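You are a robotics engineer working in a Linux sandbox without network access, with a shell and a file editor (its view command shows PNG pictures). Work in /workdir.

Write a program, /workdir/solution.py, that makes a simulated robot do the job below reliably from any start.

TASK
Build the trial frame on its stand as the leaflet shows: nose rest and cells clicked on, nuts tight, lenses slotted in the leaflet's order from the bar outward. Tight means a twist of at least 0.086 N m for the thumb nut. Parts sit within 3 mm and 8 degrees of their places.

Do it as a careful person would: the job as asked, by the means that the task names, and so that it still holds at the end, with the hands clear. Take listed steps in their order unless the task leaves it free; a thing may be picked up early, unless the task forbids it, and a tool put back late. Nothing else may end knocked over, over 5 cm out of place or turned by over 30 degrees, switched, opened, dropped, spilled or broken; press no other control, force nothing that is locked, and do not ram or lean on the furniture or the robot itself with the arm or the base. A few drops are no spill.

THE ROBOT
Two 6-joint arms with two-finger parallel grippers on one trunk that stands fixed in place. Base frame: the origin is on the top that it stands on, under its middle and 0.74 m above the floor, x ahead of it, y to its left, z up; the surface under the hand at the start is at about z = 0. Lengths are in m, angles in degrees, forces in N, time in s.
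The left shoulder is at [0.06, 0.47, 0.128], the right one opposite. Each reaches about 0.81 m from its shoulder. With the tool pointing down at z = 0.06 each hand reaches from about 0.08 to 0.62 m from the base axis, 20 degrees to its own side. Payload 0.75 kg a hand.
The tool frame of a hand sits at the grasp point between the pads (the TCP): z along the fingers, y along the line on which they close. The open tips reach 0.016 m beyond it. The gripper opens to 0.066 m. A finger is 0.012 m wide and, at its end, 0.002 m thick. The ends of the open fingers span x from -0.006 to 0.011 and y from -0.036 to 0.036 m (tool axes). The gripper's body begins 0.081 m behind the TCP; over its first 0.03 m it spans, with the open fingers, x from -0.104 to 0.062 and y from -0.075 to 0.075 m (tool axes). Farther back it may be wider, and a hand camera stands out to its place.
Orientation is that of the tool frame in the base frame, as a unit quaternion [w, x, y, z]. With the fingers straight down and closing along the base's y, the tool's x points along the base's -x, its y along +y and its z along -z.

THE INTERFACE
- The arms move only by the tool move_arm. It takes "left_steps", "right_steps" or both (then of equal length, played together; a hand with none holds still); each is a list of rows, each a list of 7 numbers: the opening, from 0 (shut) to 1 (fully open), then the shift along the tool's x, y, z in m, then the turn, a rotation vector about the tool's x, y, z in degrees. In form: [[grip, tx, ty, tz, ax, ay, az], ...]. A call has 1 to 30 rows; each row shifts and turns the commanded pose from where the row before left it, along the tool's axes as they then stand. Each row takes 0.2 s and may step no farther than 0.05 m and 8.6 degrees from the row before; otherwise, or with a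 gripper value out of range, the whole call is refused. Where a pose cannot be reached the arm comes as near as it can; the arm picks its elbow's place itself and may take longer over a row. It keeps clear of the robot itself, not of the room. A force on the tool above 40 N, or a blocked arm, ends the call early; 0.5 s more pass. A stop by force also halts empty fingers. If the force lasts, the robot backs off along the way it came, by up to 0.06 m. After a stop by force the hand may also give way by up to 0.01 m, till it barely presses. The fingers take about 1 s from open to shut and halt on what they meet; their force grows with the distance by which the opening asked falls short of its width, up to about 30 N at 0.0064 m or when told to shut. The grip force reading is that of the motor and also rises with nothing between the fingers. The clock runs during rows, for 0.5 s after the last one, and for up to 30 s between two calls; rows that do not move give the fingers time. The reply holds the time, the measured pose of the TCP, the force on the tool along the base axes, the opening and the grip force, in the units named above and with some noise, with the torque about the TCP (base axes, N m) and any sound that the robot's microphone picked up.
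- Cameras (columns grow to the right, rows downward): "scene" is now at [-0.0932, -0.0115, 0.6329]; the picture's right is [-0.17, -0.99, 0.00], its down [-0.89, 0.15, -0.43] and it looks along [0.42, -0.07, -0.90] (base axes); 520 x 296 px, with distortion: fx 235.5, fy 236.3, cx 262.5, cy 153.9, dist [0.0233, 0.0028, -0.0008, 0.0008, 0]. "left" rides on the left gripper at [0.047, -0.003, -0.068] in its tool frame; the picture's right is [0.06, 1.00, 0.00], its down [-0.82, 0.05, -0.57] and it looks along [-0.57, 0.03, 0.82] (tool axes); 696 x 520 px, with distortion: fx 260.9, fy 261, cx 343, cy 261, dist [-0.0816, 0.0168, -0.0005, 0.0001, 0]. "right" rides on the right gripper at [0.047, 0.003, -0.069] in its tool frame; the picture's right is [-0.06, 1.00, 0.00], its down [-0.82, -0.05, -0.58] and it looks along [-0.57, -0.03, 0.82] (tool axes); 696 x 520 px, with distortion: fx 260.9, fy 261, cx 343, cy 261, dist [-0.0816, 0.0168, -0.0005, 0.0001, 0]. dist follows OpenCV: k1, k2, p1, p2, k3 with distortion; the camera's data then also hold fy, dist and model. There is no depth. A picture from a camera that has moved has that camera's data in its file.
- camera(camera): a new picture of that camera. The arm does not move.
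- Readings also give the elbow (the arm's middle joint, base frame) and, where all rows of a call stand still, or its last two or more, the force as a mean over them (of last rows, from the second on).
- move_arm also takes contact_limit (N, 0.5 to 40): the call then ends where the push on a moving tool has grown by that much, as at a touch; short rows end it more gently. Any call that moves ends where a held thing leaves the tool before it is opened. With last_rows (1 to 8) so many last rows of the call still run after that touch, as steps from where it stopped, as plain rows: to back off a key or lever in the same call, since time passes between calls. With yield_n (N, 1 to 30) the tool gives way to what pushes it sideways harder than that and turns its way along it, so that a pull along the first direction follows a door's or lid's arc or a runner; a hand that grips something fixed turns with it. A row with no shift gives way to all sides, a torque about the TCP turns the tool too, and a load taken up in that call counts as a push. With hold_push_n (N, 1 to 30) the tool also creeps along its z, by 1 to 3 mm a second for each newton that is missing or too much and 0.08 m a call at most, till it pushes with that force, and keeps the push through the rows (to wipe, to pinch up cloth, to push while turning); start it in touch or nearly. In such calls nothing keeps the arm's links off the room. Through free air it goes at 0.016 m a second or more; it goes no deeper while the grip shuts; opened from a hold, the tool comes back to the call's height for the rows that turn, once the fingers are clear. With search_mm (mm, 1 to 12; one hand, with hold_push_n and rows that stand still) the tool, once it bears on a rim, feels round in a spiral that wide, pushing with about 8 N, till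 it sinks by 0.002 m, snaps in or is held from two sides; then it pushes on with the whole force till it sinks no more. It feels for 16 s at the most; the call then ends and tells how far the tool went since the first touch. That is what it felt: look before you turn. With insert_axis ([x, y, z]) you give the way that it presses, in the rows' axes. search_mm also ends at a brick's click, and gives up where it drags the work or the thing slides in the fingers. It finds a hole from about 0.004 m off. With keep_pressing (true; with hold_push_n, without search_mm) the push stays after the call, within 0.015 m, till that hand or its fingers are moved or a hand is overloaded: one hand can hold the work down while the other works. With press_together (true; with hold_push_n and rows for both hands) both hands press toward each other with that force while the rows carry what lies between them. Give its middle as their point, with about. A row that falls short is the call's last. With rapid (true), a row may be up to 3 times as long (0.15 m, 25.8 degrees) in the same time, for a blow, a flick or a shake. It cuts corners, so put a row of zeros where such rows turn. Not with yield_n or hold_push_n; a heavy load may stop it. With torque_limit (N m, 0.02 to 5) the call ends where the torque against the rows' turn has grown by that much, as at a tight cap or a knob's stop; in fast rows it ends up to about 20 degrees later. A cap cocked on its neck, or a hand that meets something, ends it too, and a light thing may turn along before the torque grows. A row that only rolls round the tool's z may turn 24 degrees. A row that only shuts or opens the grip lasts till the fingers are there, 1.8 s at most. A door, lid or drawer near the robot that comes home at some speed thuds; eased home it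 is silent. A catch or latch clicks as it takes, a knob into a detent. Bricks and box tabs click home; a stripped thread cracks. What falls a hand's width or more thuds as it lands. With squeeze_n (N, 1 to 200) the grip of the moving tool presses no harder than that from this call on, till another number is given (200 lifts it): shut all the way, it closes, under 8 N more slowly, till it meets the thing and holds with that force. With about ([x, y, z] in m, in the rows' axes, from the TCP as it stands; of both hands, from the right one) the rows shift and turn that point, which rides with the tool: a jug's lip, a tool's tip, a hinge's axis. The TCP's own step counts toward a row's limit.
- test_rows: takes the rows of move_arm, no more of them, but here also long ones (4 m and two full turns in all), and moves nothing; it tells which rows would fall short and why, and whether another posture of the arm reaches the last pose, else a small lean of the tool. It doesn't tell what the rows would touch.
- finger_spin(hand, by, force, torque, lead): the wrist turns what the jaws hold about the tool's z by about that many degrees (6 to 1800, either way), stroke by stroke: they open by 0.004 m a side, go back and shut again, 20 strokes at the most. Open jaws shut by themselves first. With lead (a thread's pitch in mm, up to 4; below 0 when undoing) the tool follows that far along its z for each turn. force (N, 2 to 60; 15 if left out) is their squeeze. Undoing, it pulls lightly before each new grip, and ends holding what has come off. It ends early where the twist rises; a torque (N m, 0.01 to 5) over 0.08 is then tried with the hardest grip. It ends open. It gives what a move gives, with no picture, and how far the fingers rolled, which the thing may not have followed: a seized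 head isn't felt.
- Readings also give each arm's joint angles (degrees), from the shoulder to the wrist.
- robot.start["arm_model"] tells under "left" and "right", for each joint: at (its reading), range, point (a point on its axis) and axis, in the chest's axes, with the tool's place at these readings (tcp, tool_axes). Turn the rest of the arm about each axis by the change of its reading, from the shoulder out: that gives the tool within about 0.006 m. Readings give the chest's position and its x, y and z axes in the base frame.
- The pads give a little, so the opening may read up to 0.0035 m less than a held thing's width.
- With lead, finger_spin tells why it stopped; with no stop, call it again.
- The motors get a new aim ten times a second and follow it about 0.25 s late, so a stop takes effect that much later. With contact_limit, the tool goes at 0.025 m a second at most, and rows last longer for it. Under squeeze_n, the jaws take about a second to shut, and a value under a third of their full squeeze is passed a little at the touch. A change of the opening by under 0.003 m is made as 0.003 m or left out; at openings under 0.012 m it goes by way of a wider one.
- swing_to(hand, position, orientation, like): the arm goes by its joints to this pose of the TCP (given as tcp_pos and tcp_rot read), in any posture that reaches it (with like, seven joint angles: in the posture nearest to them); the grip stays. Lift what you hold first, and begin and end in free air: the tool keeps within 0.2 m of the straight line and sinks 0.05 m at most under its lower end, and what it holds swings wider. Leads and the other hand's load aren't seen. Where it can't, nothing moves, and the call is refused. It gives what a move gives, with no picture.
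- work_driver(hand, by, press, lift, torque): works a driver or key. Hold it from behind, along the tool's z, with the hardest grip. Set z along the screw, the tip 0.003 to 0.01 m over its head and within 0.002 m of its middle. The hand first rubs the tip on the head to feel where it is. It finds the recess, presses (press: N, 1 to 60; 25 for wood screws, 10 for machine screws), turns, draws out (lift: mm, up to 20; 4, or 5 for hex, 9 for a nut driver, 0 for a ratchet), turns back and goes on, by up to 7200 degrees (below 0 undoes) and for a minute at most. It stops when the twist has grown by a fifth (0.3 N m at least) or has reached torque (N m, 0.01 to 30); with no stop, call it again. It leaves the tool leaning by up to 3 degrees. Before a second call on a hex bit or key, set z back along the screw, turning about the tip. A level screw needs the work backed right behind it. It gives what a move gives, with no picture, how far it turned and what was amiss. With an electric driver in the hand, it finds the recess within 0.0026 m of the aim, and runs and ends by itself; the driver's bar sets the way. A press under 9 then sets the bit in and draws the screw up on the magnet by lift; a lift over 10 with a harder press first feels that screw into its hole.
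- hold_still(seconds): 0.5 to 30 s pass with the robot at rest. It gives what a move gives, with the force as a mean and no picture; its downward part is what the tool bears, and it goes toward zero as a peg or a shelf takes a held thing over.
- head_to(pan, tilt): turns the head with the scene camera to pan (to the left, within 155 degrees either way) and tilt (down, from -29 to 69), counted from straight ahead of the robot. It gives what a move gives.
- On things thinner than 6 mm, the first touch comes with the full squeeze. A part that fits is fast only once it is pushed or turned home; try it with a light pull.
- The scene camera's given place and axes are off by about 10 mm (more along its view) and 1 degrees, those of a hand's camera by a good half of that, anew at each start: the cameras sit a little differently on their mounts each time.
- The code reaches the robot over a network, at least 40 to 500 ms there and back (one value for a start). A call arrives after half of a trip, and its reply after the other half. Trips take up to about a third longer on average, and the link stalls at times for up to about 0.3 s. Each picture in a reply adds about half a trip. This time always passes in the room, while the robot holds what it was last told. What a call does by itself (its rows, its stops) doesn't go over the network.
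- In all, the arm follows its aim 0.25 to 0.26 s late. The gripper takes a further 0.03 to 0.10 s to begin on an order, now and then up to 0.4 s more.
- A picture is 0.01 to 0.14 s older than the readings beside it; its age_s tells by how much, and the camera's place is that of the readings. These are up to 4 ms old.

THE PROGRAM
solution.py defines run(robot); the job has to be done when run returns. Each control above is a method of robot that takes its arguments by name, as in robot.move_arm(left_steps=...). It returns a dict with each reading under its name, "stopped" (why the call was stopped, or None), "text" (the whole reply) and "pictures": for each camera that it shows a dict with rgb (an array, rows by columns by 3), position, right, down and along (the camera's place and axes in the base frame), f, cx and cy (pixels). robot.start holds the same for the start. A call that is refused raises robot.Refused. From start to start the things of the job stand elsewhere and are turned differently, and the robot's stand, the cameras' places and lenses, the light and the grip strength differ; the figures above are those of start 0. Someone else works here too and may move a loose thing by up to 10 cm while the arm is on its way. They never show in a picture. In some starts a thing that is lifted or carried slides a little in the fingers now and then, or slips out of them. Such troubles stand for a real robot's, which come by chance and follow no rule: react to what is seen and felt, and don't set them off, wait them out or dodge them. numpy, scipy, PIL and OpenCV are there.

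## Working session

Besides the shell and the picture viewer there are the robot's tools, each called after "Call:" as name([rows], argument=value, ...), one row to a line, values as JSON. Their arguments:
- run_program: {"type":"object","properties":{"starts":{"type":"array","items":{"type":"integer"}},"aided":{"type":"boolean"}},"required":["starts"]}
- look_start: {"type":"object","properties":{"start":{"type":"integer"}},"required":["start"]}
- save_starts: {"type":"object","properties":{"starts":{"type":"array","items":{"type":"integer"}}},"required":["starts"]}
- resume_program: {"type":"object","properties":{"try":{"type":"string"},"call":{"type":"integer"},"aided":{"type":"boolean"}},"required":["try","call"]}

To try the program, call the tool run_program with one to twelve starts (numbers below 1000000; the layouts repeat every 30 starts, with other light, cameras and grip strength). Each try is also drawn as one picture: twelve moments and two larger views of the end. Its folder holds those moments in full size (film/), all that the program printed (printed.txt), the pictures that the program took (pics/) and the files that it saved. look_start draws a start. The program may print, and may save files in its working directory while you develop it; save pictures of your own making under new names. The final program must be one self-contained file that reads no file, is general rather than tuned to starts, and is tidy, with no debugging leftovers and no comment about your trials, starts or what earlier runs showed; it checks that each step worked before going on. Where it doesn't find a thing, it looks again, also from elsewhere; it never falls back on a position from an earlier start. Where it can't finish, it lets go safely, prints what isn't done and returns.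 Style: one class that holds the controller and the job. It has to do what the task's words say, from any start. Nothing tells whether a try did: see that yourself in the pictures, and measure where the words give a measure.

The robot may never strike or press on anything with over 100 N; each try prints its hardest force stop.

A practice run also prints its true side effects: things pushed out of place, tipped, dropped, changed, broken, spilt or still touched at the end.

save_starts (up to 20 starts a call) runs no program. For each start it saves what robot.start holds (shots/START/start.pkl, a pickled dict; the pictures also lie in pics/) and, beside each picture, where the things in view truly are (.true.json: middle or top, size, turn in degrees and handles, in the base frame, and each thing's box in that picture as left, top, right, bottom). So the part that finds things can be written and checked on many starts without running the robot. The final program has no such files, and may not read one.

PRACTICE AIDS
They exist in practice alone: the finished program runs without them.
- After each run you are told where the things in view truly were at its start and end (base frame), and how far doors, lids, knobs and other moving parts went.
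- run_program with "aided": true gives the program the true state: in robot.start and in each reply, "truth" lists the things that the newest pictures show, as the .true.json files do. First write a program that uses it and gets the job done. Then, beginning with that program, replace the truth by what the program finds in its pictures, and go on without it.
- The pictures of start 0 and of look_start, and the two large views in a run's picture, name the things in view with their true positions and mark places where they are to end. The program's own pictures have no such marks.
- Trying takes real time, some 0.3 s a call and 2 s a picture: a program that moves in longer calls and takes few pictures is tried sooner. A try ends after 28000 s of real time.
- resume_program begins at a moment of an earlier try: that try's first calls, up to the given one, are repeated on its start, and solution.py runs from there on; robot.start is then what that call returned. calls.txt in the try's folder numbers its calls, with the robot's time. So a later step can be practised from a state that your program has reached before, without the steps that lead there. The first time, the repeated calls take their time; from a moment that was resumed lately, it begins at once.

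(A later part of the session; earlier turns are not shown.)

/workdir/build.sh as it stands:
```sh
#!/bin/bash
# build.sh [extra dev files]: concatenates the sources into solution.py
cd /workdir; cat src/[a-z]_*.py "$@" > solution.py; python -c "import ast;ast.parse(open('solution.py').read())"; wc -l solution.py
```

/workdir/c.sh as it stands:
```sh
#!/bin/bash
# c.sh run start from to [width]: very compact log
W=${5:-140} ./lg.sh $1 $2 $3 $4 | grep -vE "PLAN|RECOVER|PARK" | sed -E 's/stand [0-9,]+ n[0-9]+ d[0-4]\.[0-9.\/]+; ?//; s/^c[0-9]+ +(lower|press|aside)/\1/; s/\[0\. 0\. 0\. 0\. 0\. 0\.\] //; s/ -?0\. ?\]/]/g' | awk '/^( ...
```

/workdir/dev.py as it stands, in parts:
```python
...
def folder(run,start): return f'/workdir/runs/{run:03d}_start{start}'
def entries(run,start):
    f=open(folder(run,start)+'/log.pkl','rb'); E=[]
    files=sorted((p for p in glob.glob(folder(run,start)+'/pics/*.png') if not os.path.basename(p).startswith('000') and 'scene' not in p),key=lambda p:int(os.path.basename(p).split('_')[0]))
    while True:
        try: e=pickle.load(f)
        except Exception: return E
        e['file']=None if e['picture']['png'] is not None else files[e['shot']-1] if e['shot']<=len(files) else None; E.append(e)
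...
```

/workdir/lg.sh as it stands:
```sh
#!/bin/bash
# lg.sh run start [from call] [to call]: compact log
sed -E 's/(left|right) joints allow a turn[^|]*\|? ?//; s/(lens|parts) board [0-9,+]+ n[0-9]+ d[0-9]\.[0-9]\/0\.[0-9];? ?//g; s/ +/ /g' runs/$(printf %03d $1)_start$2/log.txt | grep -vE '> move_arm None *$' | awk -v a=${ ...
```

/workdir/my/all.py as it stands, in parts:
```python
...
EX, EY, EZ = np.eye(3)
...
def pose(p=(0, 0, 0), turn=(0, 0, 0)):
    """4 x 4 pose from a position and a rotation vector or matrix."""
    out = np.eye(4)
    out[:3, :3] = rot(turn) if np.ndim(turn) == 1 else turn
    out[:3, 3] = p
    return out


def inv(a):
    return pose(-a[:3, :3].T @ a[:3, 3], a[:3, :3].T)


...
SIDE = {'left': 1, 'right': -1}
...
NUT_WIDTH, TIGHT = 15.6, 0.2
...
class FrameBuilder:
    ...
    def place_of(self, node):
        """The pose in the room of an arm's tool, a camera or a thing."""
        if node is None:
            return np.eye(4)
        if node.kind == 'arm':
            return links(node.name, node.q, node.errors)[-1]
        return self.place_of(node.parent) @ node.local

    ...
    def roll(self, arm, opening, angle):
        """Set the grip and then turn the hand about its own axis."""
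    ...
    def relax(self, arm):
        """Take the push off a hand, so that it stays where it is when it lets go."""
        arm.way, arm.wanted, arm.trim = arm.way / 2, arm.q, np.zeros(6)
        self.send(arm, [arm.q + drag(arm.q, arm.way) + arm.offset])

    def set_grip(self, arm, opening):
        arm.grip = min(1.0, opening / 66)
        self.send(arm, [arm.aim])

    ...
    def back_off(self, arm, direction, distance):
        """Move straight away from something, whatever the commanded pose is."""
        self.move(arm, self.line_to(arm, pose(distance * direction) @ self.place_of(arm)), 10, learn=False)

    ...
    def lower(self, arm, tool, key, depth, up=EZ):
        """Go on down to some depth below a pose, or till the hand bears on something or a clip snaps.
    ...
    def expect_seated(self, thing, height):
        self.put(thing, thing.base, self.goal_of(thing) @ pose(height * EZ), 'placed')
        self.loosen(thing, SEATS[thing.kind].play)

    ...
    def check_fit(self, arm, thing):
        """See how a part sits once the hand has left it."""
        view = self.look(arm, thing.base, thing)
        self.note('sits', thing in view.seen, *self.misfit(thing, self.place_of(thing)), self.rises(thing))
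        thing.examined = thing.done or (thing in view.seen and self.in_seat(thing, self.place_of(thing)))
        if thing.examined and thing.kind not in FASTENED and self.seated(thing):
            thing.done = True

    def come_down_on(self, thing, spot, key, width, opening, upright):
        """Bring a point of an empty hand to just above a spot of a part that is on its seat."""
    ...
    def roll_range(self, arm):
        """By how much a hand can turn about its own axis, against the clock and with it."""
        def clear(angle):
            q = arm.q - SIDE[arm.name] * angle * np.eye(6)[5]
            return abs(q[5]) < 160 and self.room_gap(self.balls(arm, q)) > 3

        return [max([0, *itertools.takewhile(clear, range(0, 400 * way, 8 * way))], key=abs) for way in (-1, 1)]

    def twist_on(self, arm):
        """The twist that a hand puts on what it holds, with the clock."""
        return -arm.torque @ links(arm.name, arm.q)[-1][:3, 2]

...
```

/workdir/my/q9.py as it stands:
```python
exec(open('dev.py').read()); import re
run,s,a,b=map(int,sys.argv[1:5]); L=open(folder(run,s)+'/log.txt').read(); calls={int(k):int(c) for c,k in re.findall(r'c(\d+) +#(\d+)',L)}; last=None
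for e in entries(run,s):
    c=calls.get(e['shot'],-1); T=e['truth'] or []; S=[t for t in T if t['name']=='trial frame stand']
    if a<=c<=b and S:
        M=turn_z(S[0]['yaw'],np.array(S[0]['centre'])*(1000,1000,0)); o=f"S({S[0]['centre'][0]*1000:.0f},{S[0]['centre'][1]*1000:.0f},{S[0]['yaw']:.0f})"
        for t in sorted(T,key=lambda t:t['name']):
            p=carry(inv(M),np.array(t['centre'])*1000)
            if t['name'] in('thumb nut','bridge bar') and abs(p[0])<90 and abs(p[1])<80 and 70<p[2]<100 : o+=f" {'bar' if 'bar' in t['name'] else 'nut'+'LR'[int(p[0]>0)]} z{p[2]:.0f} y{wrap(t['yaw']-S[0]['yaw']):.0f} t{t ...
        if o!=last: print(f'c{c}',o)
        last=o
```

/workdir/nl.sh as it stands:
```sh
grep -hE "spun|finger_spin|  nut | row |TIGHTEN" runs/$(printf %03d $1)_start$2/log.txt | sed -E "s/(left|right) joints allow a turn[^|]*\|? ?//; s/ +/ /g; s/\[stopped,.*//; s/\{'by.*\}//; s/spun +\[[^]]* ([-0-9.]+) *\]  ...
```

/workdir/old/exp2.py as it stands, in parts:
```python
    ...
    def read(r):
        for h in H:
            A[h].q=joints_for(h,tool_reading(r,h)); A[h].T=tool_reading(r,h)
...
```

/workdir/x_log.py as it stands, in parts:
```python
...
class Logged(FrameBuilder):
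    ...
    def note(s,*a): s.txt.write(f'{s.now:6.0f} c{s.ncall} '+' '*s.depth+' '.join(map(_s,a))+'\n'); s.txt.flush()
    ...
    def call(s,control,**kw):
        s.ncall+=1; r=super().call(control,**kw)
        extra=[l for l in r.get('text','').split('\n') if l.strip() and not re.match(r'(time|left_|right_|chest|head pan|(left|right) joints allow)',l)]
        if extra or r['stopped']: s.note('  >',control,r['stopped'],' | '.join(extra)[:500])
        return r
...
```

View /workdir/my/a.png

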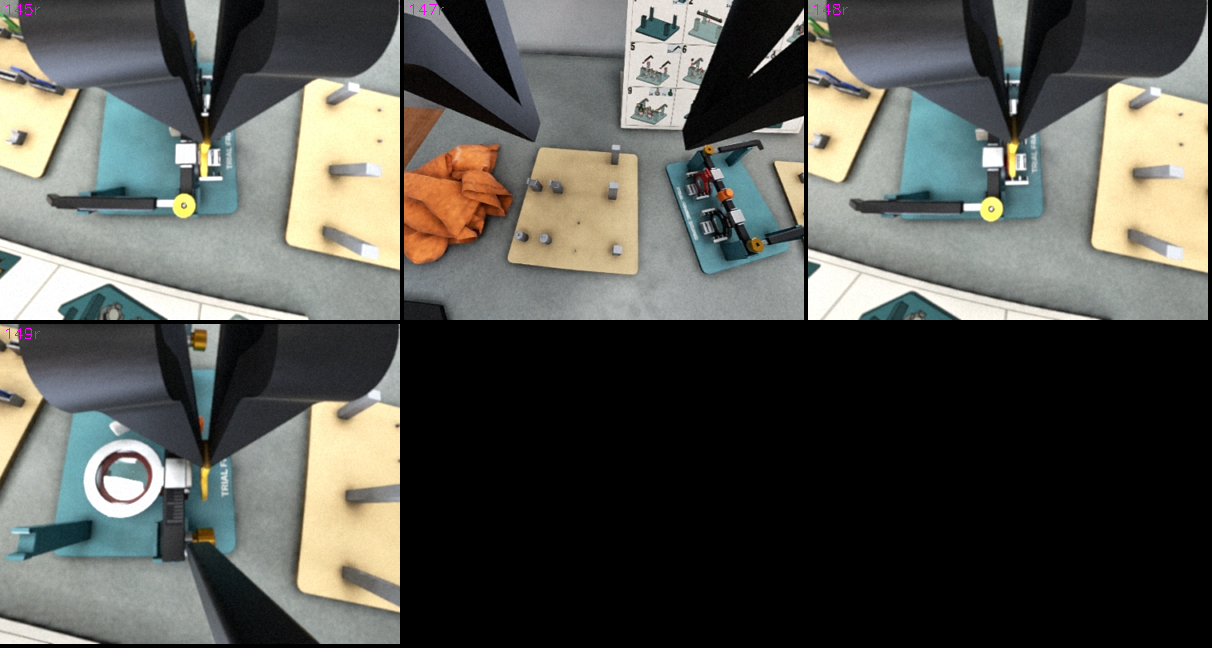

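```bash
cd /workdir && ./c.sh 20 28 1109 1229 150 | cut -c1-300 | grep -vE "^c[0-9]+ #[0-9]+ [LR] *$" | head -40; python - <<'E'
exec(open('dev.py').read())
l=None
for e in entries(20,28):
    o=[([round(x*1000) for x in t['centre']],t['yaw'],t['tilt']) for t in e['truth'] or [] if t['name']=='plus cylinder lens']
    if e['shot']>=170 and o and o!=l: print(e['shot'],o); l=o
E
```

```text
c1109 #172 R blue lens 55,55 n95 d0.3/1.3
c1109 INSERT right blue lens [ 0. 0. 10. 0. 0.] 16.70
c1112 #173 R blue lens 64,68 n96 d1.1/1.7; right cell 28,47 n350 d5.2/4.9; bar 28,50 n242 d1.3/3.3
c1112 SETBACK the bar is not as it was
c1113 EXAMINE bar
c1121 SET_ASIDE right
lower 58.00 59.29 [-0.1 1.6 2.8] [-0.7 0.8]; lower 55.00 54.20 [-0.3 -4. -0.3] [0.7 0.8]; lower 52.00 51.88 [-1.1 -5.2 0.1] [-0.6 0.6]; lower 49.00 49.30 [0.4 0. 2.6] [ 0.4 -0.9]; lower 46.00 48.80 [ 0.2 2.6 11.4] [ 1.1 -1.]; c1129 LOSE blue lens
c1132 NOWAY bar
c1132 EXAMINE bar
c1140 #179 R !stand 46,46+2 n277
c1140 best bar 1 0.52 [330. 22.6 81.3] up [-0.1 -0. 1. ]
c1140 best bar 24 0.18 [330.1 45.1 21.1] up [-0. -0.3 1. ]
c1140 PUSH_HOME bar
c1145 #181 L bar 55,56 n371 d0.6/1.0
aside [1.4]; aside [0.1]; lower 0.00 2.46 [ 0.7 -1.3 2.1] [-0.5 0.1]; lower -3.00 -0.15 [ 0.9 -0.9 8.4] [-0.4 0.1]; lower -6.00 -0.33 [ 0.3 0.2 11.1] [-0.6 0.5]; c1162 #182 L bar 39,52 n333 d2.4/3.2
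c1162 sits True [0.8 2.4 0.5] 2.56 [-0.6 1.7]
c1162 FIND blue lens
c1162 SEARCH [blue lens] [142.9 -15.8] 130
c1170 best blue lens 24 0.51 [193.4 11.5 30.4] up [ 0. -0. 1.]
c1170 EXAMINE blue lens
c1172 #186 L stand 60,60 n604 d0.6/0.1
c1176 #188 L stand 59,59 n391 d0.9/0.1
c1176 best blue lens 1 0.53 [194.3 12.5 30.9] up [0.1 0. 1. ]
c1176 best blue lens 24 0.53 [193.8 12.1 30.9] up [-0.1 -0. 1. ]
c1176 PICK left blue lens grasp[ 0. 0. 38.]z[ 0. 0. -1.]y[ 0. -1.] 26.70
c1178 #189 L blue lens 70,68 n51 d1.2/0.6
c1180 #190 L blue lens 69,68 n67 d0.5/0.2
aside [0.7]; lower 0.21 -0.32 [-0.2 -0.2 1.9] [-0.2 -0.1]; c1188 opening 0.00
c1188 SETBACK the blue lens is not between the fingers as it should be
c1189 EXAMINE blue lens
c1193 #192 L stand 60,59 n585 d0.7/0.2
c1195 #193 L stand 66,66 n366 d1.0/0.1
c1195 best blue lens 1 0.64 [193.8 12.1 30.6] up [0.1 0. 1. ]
c1195 best blue lens 24 0.64 [193.8 12.1 30.7] up [-0.1 0. 1. ]
c1195 PICK left blue lens grasp[ 0. 0. 38.]z[ 0. 0. -1.]y[0. 1.] 26.70
c1197 #194 L blue lens 68,67 n48 d1.1/0.9
c1199 #195 L blue lens 72 n78 d0.3/0.4
aside [0.4]; lower -0.50 -0.72 [-0.3 -0.9 2.7] [ 0.1 -0.3]; c1207 opening 0.00
c1207 SETBACK the blue lens is not between the fingers as it should be
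c1208 EXAMINE blue lens
170 [([316, -166, 38], -91.0, 4)]
172 [([317, -166, 62], -93.0, 5)]
173 [([290, 36, 132], -166.0, 3)]
174 [([328, -430, 247], 99.0, 12)]
175 [([328, -430, 246], 99.0, 12)]
176 [([327, -431, 246], 99.0, 12)]
177 [([200, 19, 16], 30.0, 108)]
```

```bash
cd /workdir && T=0 BOX=200,0,500,300 Z=1.25 python v.py 20 28 177r 186r 188r 190r; python - <<'E'
exec(open('dev.py').read())
for e in entries(20,28):
    if e['shot'] in(177,178,186,188,190,199): print(e['shot'],[([round(x*1000) for x in t['centre']],t['yaw'],t['tilt']) for t in e['truth'] or [] if t['name']=='plus cylinder lens'])
E
```

```text
177 [([200, 19, 16], 30.0, 108)]
178 [([200, 19, 16], 30.0, 108)]
186 [([200, 19, 16], 30.0, 108)]
188 [([200, 19, 16], 30.0, 108)]
190 [([200, 19, 16], 30.0, 108)]
199 [([200, 19, 16], 30.0, 108)]
```

View /workdir/my/a.png

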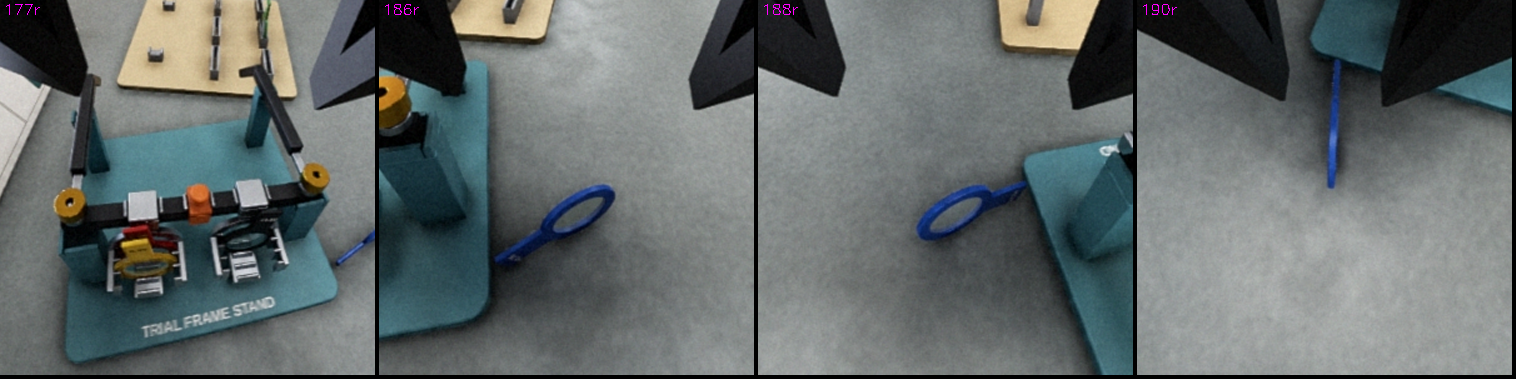

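```bash
cd /workdir && ./c.sh 20 42 640 690 150 | cut -c1-200 | grep -vE "^c[0-9]+ #[0-9]+ [LR] *$" | head -22; K=bar,red python tr.py 20 42 95 150 | cut -c1-150 | tail; python - <<'E'
exec(open('dev.py').read())
# sudden drops of held things in all of run 19/20
for run,ss in ((20,(15,17,18,22,23,25,27,28,29,56,30,42)),):
  for s in ss:
    L=open(folder(run,s)+'/log.txt').read()
    import re
    d=[(m[1],m[2]) for m in re.finditer(r'#\d+ [LR] (?:[^\n]*; )?(?:stand[^;\n]*; )?((?:left |right )?(?:cell|side arm|nut|nose rest|bar|\w+ lens)) [\d,]+ n\d+ d(\d+\.\d)/[\d.]+',L) if float(m[2])>4.5]
    print(s,len(d),'thud' in L, len(re.findall('thud',L)))
E
grep -h "thud" runs/020_start*/log.txt | cut -c1-140 | head
```

```text
c640 twist 0.145 0.62 13.90
c641 twist 0.221 0.71 13.90
c642 twist 0.246 0.87 14.20
c645 #114 L !bar 16,20 n303; left nut 40,43 n63 d3.1/1.8
c645 sits True [0.6 0. 0.1] 0.90 [0.1]
c645 PICK right red lens grasp[ 0. 0. 38.]z[ 0. 0. -1.]y[ 0. -1.] 26.70
c648 #115 R red lens 71 n107 d0.5/0.6
c650 #116 R red lens 75 n132 d1.5/0.2
aside [0.5]; lower 0.66 0.44 [-2.4 -4. 1.3] [ 0.3 -0.5]; lower -0.14 -0.36 [1.3 2.5 0.9] [-0.2 0.1]; c659 opening 1.70
c661 #117 R red lens 71 n91 d0.2/0.6
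c661 INSERT right red lens [0. 0. 9. 0. 0.] 16.70
c663 #118 R red lens 51,55 n90 d0.2/0.4; left cell 34,54 n350 d4.8/6.1; !bar 15,24 n235
c663 SETBACK the bar is not as it was
c664 EXAMINE bar
c669 #120 L !stand 43,44+2 n370
c671 SET_ASIDE right
lower 58.00 58.84 [-0.5 1.5 2.7] [-0.7 0.3]; lower 55.00 55.20 [0.7 1.1 1.1] [1. 0.1]; lower 52.00 52.21 [ 0.4 -0.3 1.4] [-0.8 -0.4]; lower 49.00 49.83 [2.6 9.5 5.1] [-0.6 -0.4]; lower 46.00 49.84 [1.
c684 NOWAY bar
c684 EXAMINE bar
c690 best bar 1 0.52 [316.7 -24. 76.9] up [-0. 0. 1.]
c690 best bar 24 0.21 [347.7 -39.4 32. ] up [-0. -0.1 1. ]
c690 NOWAY bar
#114 c645 [check_fit] STAND(311,13,-11.0) bar(1,-37,76 y-6 t0)
15 3 False 0
17 0 False 0
18 3 False 0
22 0 False 0
23 7 False 0
25 12 False 0
27 4 False 0
28 4 False 0
29 11 False 0
56 2 False 0
30 2 False 0
42 1 False 0
```

```bash
cd /workdir && ./c.sh 20 42 598 645 150 | cut -c1-220 | grep -vE "^c[0-9]+ #[0-9]+ [LR] *$" | head -22; python my/q9.py 20 42 400 650; for s in 15 29 30 56; do echo == $s; K=bar python tr.py 20 $s | grep -vE "y-?[01] t[0-9]\)$" | grep "bar(" | head -2 | cut -c1-100;  done
```

```text
c599 #110 L bar 37,42 n196 d0.4/0.4; left nut 46,48 n60 d0.4/0.2
c601 #111 L bar 39,36 n167 d0.3/0.2; left nut 45,44 n66 d0.1/0.3
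aside [0.7]; lower 0.00 0.74 [-0.5 2. 1.4] [ 0.1 -0.7]; lower -0.80 1.92 [-3.9 7.8 -0.5] [-0.3 1.2]; lower -2.72 -0.71 [ 2.7 -8.5 0.6] [-0.1 0.3]; c612 > move_arm stopped in row 6 (left hand): the held thing left the too
c612 SETBACK the left arm was stopped: stopped in row 6 (left hand): the held thing left the tool; the commanded pose is now the measured one
c613 TIGHTEN left nut
c616 #112 L bar 37,39 n194 d0.2/0.3; left nut 44,46 n59 d0.3/0.6
c618 #113 L bar 35,41 n198 d0.4/0.2; left nut 42,44 n65 d0.2/0.2
aside [1.1]; aside [0.3]; lower 0.00 -1.36 [ 0.7 -1.1 2.6] [ 0.1 -0.8]; c633 stroke 312.00 14.90 0.078 [-1.2 7.7 0.5] [-0. 3.6 4.1]
c635 twist -0.008 0.30 14.20
c636 twist 0.034 0.14 14.20
c637 twist 0.024 0.11 14.20
c638 twist 0.046 0.33 13.90
c639 twist 0.090 0.59 13.90
c640 twist 0.145 0.62 13.90
c641 twist 0.221 0.71 13.90
c642 twist 0.246 0.87 14.20
c645 #114 L !bar 16,20 n303; left nut 40,43 n63 d3.1/1.8
c645 sits True [0.6 0. 0.1] 0.90 [0.1]
c645 PICK right red lens grasp[ 0. 0. 38.]z[ 0. 0. -1.]y[ 0. -1.] 26.70
"solution.py", line 2395, in run
state is None: B.build()

c413 S(309,13,-10) bar z76 y0 t0
c463 S(309,13,-10) bar z76 y0 t0 nutL z90 y128 t0
c486 S(309,13,-10) bar z76 y0 t0 nutL z89 y39 t0
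c518 S(309,13,-10) bar z76 y0 t0 nutL z87 y172 t0
c544 S(309,13,-10) bar z76 y0 t0 nutL z86 y131 t0
c561 S(309,13,-10) bar z76 y0 t0 nutL z86 y125 t0
c577 S(309,13,-10) bar z76 y0 t0 nutL z86 y120 t0
c599 S(309,13,-10) bar z76 y0 t0 nutL z86 y119 t0
c616 S(309,13,-10) bar z76 y0 t0 nutL z86 y118 t0
c645 S(311,13,-11) bar z76 y-6 t0 nutL z86 y68 t0
== 15
#100 c550 [tighten] bar(-1,-32,80 y-3 t9)
#106 c584 [check_fit] bar(-1,-32,80 y-3 t4)
== 29
#91 c470 [tighten] bar(12,-36,80 y-5 t7)
#93 c488 [check_fit] STAND(265,-35,167.0) bar(0,-31,79 y-2 t10)
== 30
#105 c573 [tighten] STAND(298,17,17.0) bar(3,-31,83 y3 t5)
== 56
```

```bash
cd /workdir
cat > x_exp.py <<'E'

RESUME='/workdir/runs/020_start56/states/357.pkl'
def experiment(B):
    thing=B.parts[6]; key=np.array([0.5,0,16.])
    for visit in range(3):
        arm,tool=B.come_down_on(thing,(0,0,5),key,NUT_WIDTH,NUT_WIDTH+10,4)
        B.lower(arm,tool,key,0); B.relax(arm)
        back,forth=B.roll_range(arm); B.roll(arm,NUT_WIDTH+10,back)
        def rep(w,r): B.note(w,'q-aim',arm.q-arm.aim,'op',float(arm.opening),f'{B.twist_on(arm):.3f}',arm.force,(inv(tool)@B.place_of(arm)@pose(key))[:3,3]-key,r and r['text'][:0])
        for k in range(3):
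            g=(NUT_WIDTH-2.5)/66; n=14; rep('before',None)
            r=B.call('move_arm',**{arm.name+'_steps':[[g,0,0,0,0,0,0]]+[[g,0,0,0,0,0,(forth-back)/n]]*n},torque_limit=(0.05,0.04,0.07)[visit]); rep('stroke',r)
            if r['stopped']:
                for j in range(2): r=B.call('move_arm',**{arm.name+'_steps':[[g,0,0,0,0,0,0]]*5}); rep('wait',r)
                arm.aim=np.r_[arm.aim[:5],arm.q[5]]; arm.sure=False
                for j in range(14 if visit==0 else 0): B.roll(arm,0,2); rep('firm',None)
                break
            arm.aim=arm.aim-SIDE[arm.name]*(forth-back)*np.eye(6)[5]
            B.roll(arm,NUT_WIDTH+10,back-forth)
        B.set_grip(arm,NUT_WIDTH+10); B.expect_seated(thing,0.5); B.back_off(arm,EZ,25); B.check_fit(arm,thing)
E
./build.sh x_log.py x_exp.py; sed -n 355,359p runs/020_start56/calls.txt; ls runs/020_start56/states | sort -n | sed -n '18,26p' | tr '\n' ' '
```

```text
2419 solution.py
355 587.7 s move_arm
356 589.4 s move_arm
357 589.6 s camera
358 592.9 s move_arm
359 593.1 s camera
284.pkl 298.pkl 316.pkl 336.pkl 357.pkl 377.pkl 394.pkl 410.pkl 426.pkl 
```

Call:
resume_program(try="020_start56", call=357, aided=true)

```text
start 56: the program ran to its end; ended at 621 s after 19 calls; force stops 0; side effects: trial nut0 is still touched; picture: runs/021_start56/film.png
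truly, at the start (base frame, m): trial frame stand middle [0.31, -0.005, 0.041], turned -2.0 degrees; bridge bar middle [0.373, -0.243, 0.032], turned -102.0 degrees; side arm middle [0.313, 0.327, 0.033], turned -87.0 degrees; side arm middle [0.315, 0.289, 0.033], turned -87.0 degrees; minus sphere lens middle [0.305, -0.226, 0.038], turned -102.0 degrees; plus sphere lens middle [0.259, -0.153, 0.038], turned -102.0 degrees; minus cylinder lens middle [0.233, -0.274, 0.038], turned -102.0 degrees; plus cylinder lens middle [0.318, -0.166, 0.038], turned -102.0 degrees; filter lens middle [0.246, -0.214, 0.038], turned -102.0 degrees; prism lens middle [0.292, -0.287, 0.038], turned -102.0 degrees; nose rest middle [0.225, 0.145, 0.014], turned -154.0 degrees; lens cell middle [0.386, 0.164, 0.02], turned -129.0 degrees; thumb nut middle [0.412, 0.262, 0.014], turned 59.0 degrees; lens cell middle [0.322, 0.192, 0.042], turned -87.0 degrees; thumb nut middle [0.363, 0.259, 0.014], turned -2.0 degrees; trial lens board middle [0.312, -0.23, 0.012], turned -102.0 degrees
truly, at the end (base frame, m): trial frame stand middle [0.309, -0.003, 0.041], turned -3.0 degrees; bridge bar middle [0.306, -0.033, 0.076], turned -3.0 degrees; side arm middle [0.38, 0.026, 0.067], turned -4.0 degrees; side arm middle [0.24, 0.034, 0.067], turned -4.0 degrees; minus sphere lens middle [0.305, -0.226, 0.038], turned -102.0 degrees; plus sphere lens middle [0.259, -0.153, 0.038], turned -102.0 degrees; minus cylinder lens middle [0.233, -0.274, 0.038], turned -102.0 degrees; plus cylinder lens middle [0.318, -0.166, 0.038], turned -102.0 degrees; filter lens middle [0.246, -0.214, 0.038], turned -102.0 degrees; prism lens middle [0.292, -0.287, 0.038], turned -102.0 degrees; nose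 rest middle [0.307, -0.027, 0.062], turned -3.0 degrees; lens cell middle [0.338, -0.046, 0.048], turned -3.0 degrees; thumb nut middle [0.236, -0.03, 0.086], turned -136.0 degrees; lens cell middle [0.274, -0.043, 0.048], turned -3.0 degrees; thumb nut middle [0.362, 0.259, 0.014], turned -2.0 degrees; trial lens board middle [0.312, -0.23, 0.012], turned -102.0 degrees
```

```bash
cd /workdir; sed -E 's/(left|right) joints allow a turn[^|]*\|? ?//; s/ +/ /g' runs/021_start56/log.txt | grep -vE '> move_arm None *$' | cut -c1-330 | tail -22
```

```text
 603 c12 before q-aim [-0.1 0.9 0.3 -0. 0.2 0. ] op 25.20 0.035 [-3.4 8.2 -0.3] [-0.4 -0.1 0.4] None
 608 c13 > move_arm stopped in row 15 (left hand): the torque grew by the amount asked; the commanded pose is now the measured one stopped in row 15 (left hand): the torque grew by the amount asked; the commanded pose is now the measured one
 608 c13 stroke q-aim [ -0.4 0.9 0.4 -0.4 -0.5 -272.4] op 13.20 -0.023 [ 1.1 1.8 -2.2] [-0.7 -5.1 1.2] 
 609 c14 wait q-aim [ -0.4 0.9 0.3 -0.3 -0.4 -271.6] op 13.60 -0.006 [0.6 0.1 0.6] [-0.9 -4.6 0.8] 
 611 c15 wait q-aim [ -0.4 0.9 0.4 -0.2 -0.3 -271.6] op 13.60 -0.006 [ 1.8 -0.4 -0.2] [-0.9 -4.5 0.8] 
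 617 c16 firm q-aim [-0.6 0.9 0.1 -0.5 -0.4 0.6] op 5.20 0.025 [ 3.9 -5.4 0.7] [-1.2 -7.3 -0. ] None
 618 c17 firm q-aim [-0.6 0.9 0.2 -0.5 -0.6 0.6] op 4.80 0.053 [ 6.9 -11.3 4.2] [-0.8 -7.6 0.1] None
 619 c18 firm q-aim [-0.6 0.9 0.2 -0.5 -0.6 0.4] op 4.60 0.017 [1.8 0.9 0.1] [-0.9 -7.4 0.1] None
 621 c19 > move_arm stopped in row 2 (left hand): the held thing left the tool; the commanded pose is now the measured one stopped in row 2 (left hand): the held thing left the tool; the commanded pose is now the measured one
 621 c19 experiment(B)
 ~~~~~~~~~~^^^
 File "solution.py", line 2415, in experiment
 for j in range(14 if visit==0 else 0): B.roll(arm,0,2); rep('firm',None)
 ~~~~~~^^^^^^^^^
 File "solution.py", line 1241, in roll
 self.check(arm, stopped)
 ~~~~~~~~~~^^^^^^^^^^^^^^
 File "solution.py", line 1490, in check
 raise Setback(f'the {arm.name} arm was stopped: {stopped}')
<run_path>.Setback: the left arm was stopped: stopped in row 2 (left hand): the held thing left the tool; the commanded pose is now the measured one

 621 c19 END
```

```bash
cd /workdir && grep -h "heard" runs/020_start*/log.txt | grep -oE "heard: [a-z, ]+" | sort | uniq -c; K=bar,arm,nut python tr.py 20 25 125 175 | cut -c1-150 | head -12; ./c.sh 20 25 700 800 150 | cut -c1-330 | grep -E "sits|lower|INSERT|PUSH" | head -12; for s in 15 22 29 30 56; do python my/q9.py 20 $s 300 700 | grep -oE "nutL z[0-9]+ y[-0-9]+" | awk '{y=substr($3,2)+0; if(NR>1&&y!=l){d=(l-y+720)%360; printf "%d(%s) ",d,$2} l=y} END{print ""}' | cut -c1-100; done
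```

```text
     34 heard: snap
#141 c656 [check_fit] bar(-1,-30,76 y0 t6)
#142 c658 [pick] bar(0,-30,76 y0 t2)
#143 c660 [pick] bar(0,-29,76 y0 t0)
#145 c673 [insert] bar(-1,-30,76 y0 t6)
#146 c675 [insert] armL(-69,32,96 y0 t1)
#147 c701 [check_fit] armL(-70,32,68 y0 t1)
#152 c721 [insert] armR(67,31,89 y0 t1)
#153 c735 [check_fit] bar(0,-30,76 y0 t0) armR(70,33,67 y0 t0)
#163 c778 [insert] nutL(-70,-33,94 y-139 t11)
#166 c790 [insert] nutL(-70,-34,94 y-142 t10)
#167 c793 [insert] bar(-1,-30,76 y0 t2)
#170 c808 [insert] bar(-1,-30,76 y0 t0)
c701 sits True [ 0.5 -0.4 0.3] 0.20 [0.2]
aside [0.7]; lower 0.71 0.60 [-5.1 4. 1. ] [ 0.4 -0.]; lower -0.09 0.49 [-2.9 2.5 1.1] [0.1 0.]; lower -0.89 -1.50 [-2.7 2. 1.4] [-0.7 0.7]; c715 opening 8.10
c717 INSERT left right side arm 22.80
aside [0.5 0.4]; lower 9.50 10.14 [-0.3 0.1 1.5] [0.7 0.4]; lower 6.50 6.99 [ 6.5 -8.6 1.6] [-0.5 -0.2]; lower 3.50 0.72 [ 7.6 -6.1 5.8] [-0.4 -0.6]; lower 0.50 0.62 [0.2 3.9 2.4] [-0.4 -0.6]; lower -2.50 0.32 [ 4.5 -0.9 13.5] [-0.7 -0.5]; c735 #153 L bar 46,47 n212 d0.9/0.5; right side arm 63,64 n212 d1.1/0.7
c735 sits True [ 0.2 0. -0.2] 0.65 [0.1]
aside [0.3]; lower 0.03 -0.33 [ 0.2 -0.3 1.8] [ 0.8 -0.6]; c753 opening 14.00
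c758 INSERT left left nut [ 0. 0. 0. 0. 0. 150.] 29.60
aside [0.9]; aside [0.1]; lower 6.49 7.15 [ 1.3 -4.4 2.6] [-0.4 -0.2]; lower 3.49 6.35 [ 3.7 -7.1 10.7] [-0.3 0.6]; lower 0.49 6.41 [ 5.2 -10.3 5.2] [-0.6 0.4]; lower -2.51 6.26 [ 3.4 -5.9 12.9] [-0.5 0.7]; c778 #163 L left nut 43,42 n56 d0.2/0.3; !bar 14,18 n17
c779 INSERT left left nut [ 0. 0. 0. 0. 0. 150.] 29.60
aside [0.4]; lower 6.49 8.08 [ 3.8 -7.6 10.3] [0.3 0.6 0.1]; c790 #166 L left nut 55,55 n56 d0.3/0.4; !bar 7,4 n19
c791 INSERT left left nut [ 0. 0. 0. 0. 0. 150.] 29.60
216(z88) 197(z87) 310(z86) 2(z86) 10(z86) 4(z87) 359(z87) 
219(z88) 220(z86) 286(z86) 359(z86) 5(z86) 2(z86) 
223(z88) 224(z86) 302(z87) 359(z87) 359(z87) 359(z86) 

226(z88) 228(z86) 252(z86) 19(z86) 1(z86) 6(z86) 1(z86) 1(z86) 
```

```bash
cd /workdir && wc -l src/*.py && cat build.sh && cat my/ed.py && cat x_exp.py
```

```text
   232 src/a_geom.py
   104 src/b_models.py
   329 src/c_vision.py
   190 src/d_arms.py
   145 src/e_things.py
   262 src/f_control.py
   167 src/g_look.py
   105 src/h_travel.py
   185 src/i_find.py
   187 src/j_plan.py
   307 src/k_hands.py
    87 src/l_job.py
  2300 total
#!/bin/bash
# build.sh [extra dev files]: concatenates the sources into solution.py
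cd /workdir; cat src/[a-z]_*.py "$@" > solution.py; python -c "import ast;ast.parse(open('solution.py').read())"; wc -l solution.py
def sub(f,a,b,n=1):
    f+='' if '.' in f else '.py'
    p='/workdir/src/'+f if not f.startswith(('x_','t','dev','my/')) else '/workdir/'+f
    s=open(p).read(); assert s.count(a)==n,(f,a,s.count(a)); open(p,'w').write(s.replace(a,b))
def fn(f,name,new):
    "replace a def (method or function) by new text; empty text deletes it"
    import re
    p='/workdir/src/'+f+('' if '.' in f else '.py'); s=open(p).read()
    m=re.search(r'^( *)(@functools.cache\n)?def '+name+r'\(.*?(?=^\1(?:def |# --|@|class |[A-Z_]+ = |# [A-Z])|^def |\Z)',s,re.S|re.M); assert m,(f,name)
    tail=m[0][len(m[0].rstrip('\n')):]
    open(p,'w').write(s[:m.start()]+(new.strip('\n')+tail if new.strip() else '')+s[m.end():])

RESUME='/workdir/runs/020_start56/states/357.pkl'
def experiment(B):
    thing=B.parts[6]; key=np.array([0.5,0,16.])
    for visit in range(3):
        arm,tool=B.come_down_on(thing,(0,0,5),key,NUT_WIDTH,NUT_WIDTH+10,4)
        B.lower(arm,tool,key,0); B.relax(arm)
        back,forth=B.roll_range(arm); B.roll(arm,NUT_WIDTH+10,back)
        def rep(w,r): B.note(w,'q-aim',arm.q-arm.aim,'op',float(arm.opening),f'{B.twist_on(arm):.3f}',arm.force,(inv(tool)@B.place_of(arm)@pose(key))[:3,3]-key,r and r['text'][:0])
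        for k in range(3):
            g=(NUT_WIDTH-2.5)/66; n=14; rep('before',None)
            r=B.call('move_arm',**{arm.name+'_steps':[[g,0,0,0,0,0,0]]+[[g,0,0,0,0,0,(forth-back)/n]]*n},torque_limit=(0.05,0.04,0.07)[visit]); rep('stroke',r)
            if r['stopped']:
                for j in range(2): r=B.call('move_arm',**{arm.name+'_steps':[[g,0,0,0,0,0,0]]*5}); rep('wait',r)
                arm.aim=np.r_[arm.aim[:5],arm.q[5]]; arm.sure=False
                for j in range(14 if visit==0 else 0): B.roll(arm,0,2); rep('firm',None)
                break
            arm.aim=arm.aim-SIDE[arm.name]*(forth-back)*np.eye(6)[5]
            B.roll(arm,NUT_WIDTH+10,back-forth)
        B.set_grip(arm,NUT_WIDTH+10); B.expect_seated(thing,0.5); B.back_off(arm,EZ,25); B.check_fit(arm,thing)
```

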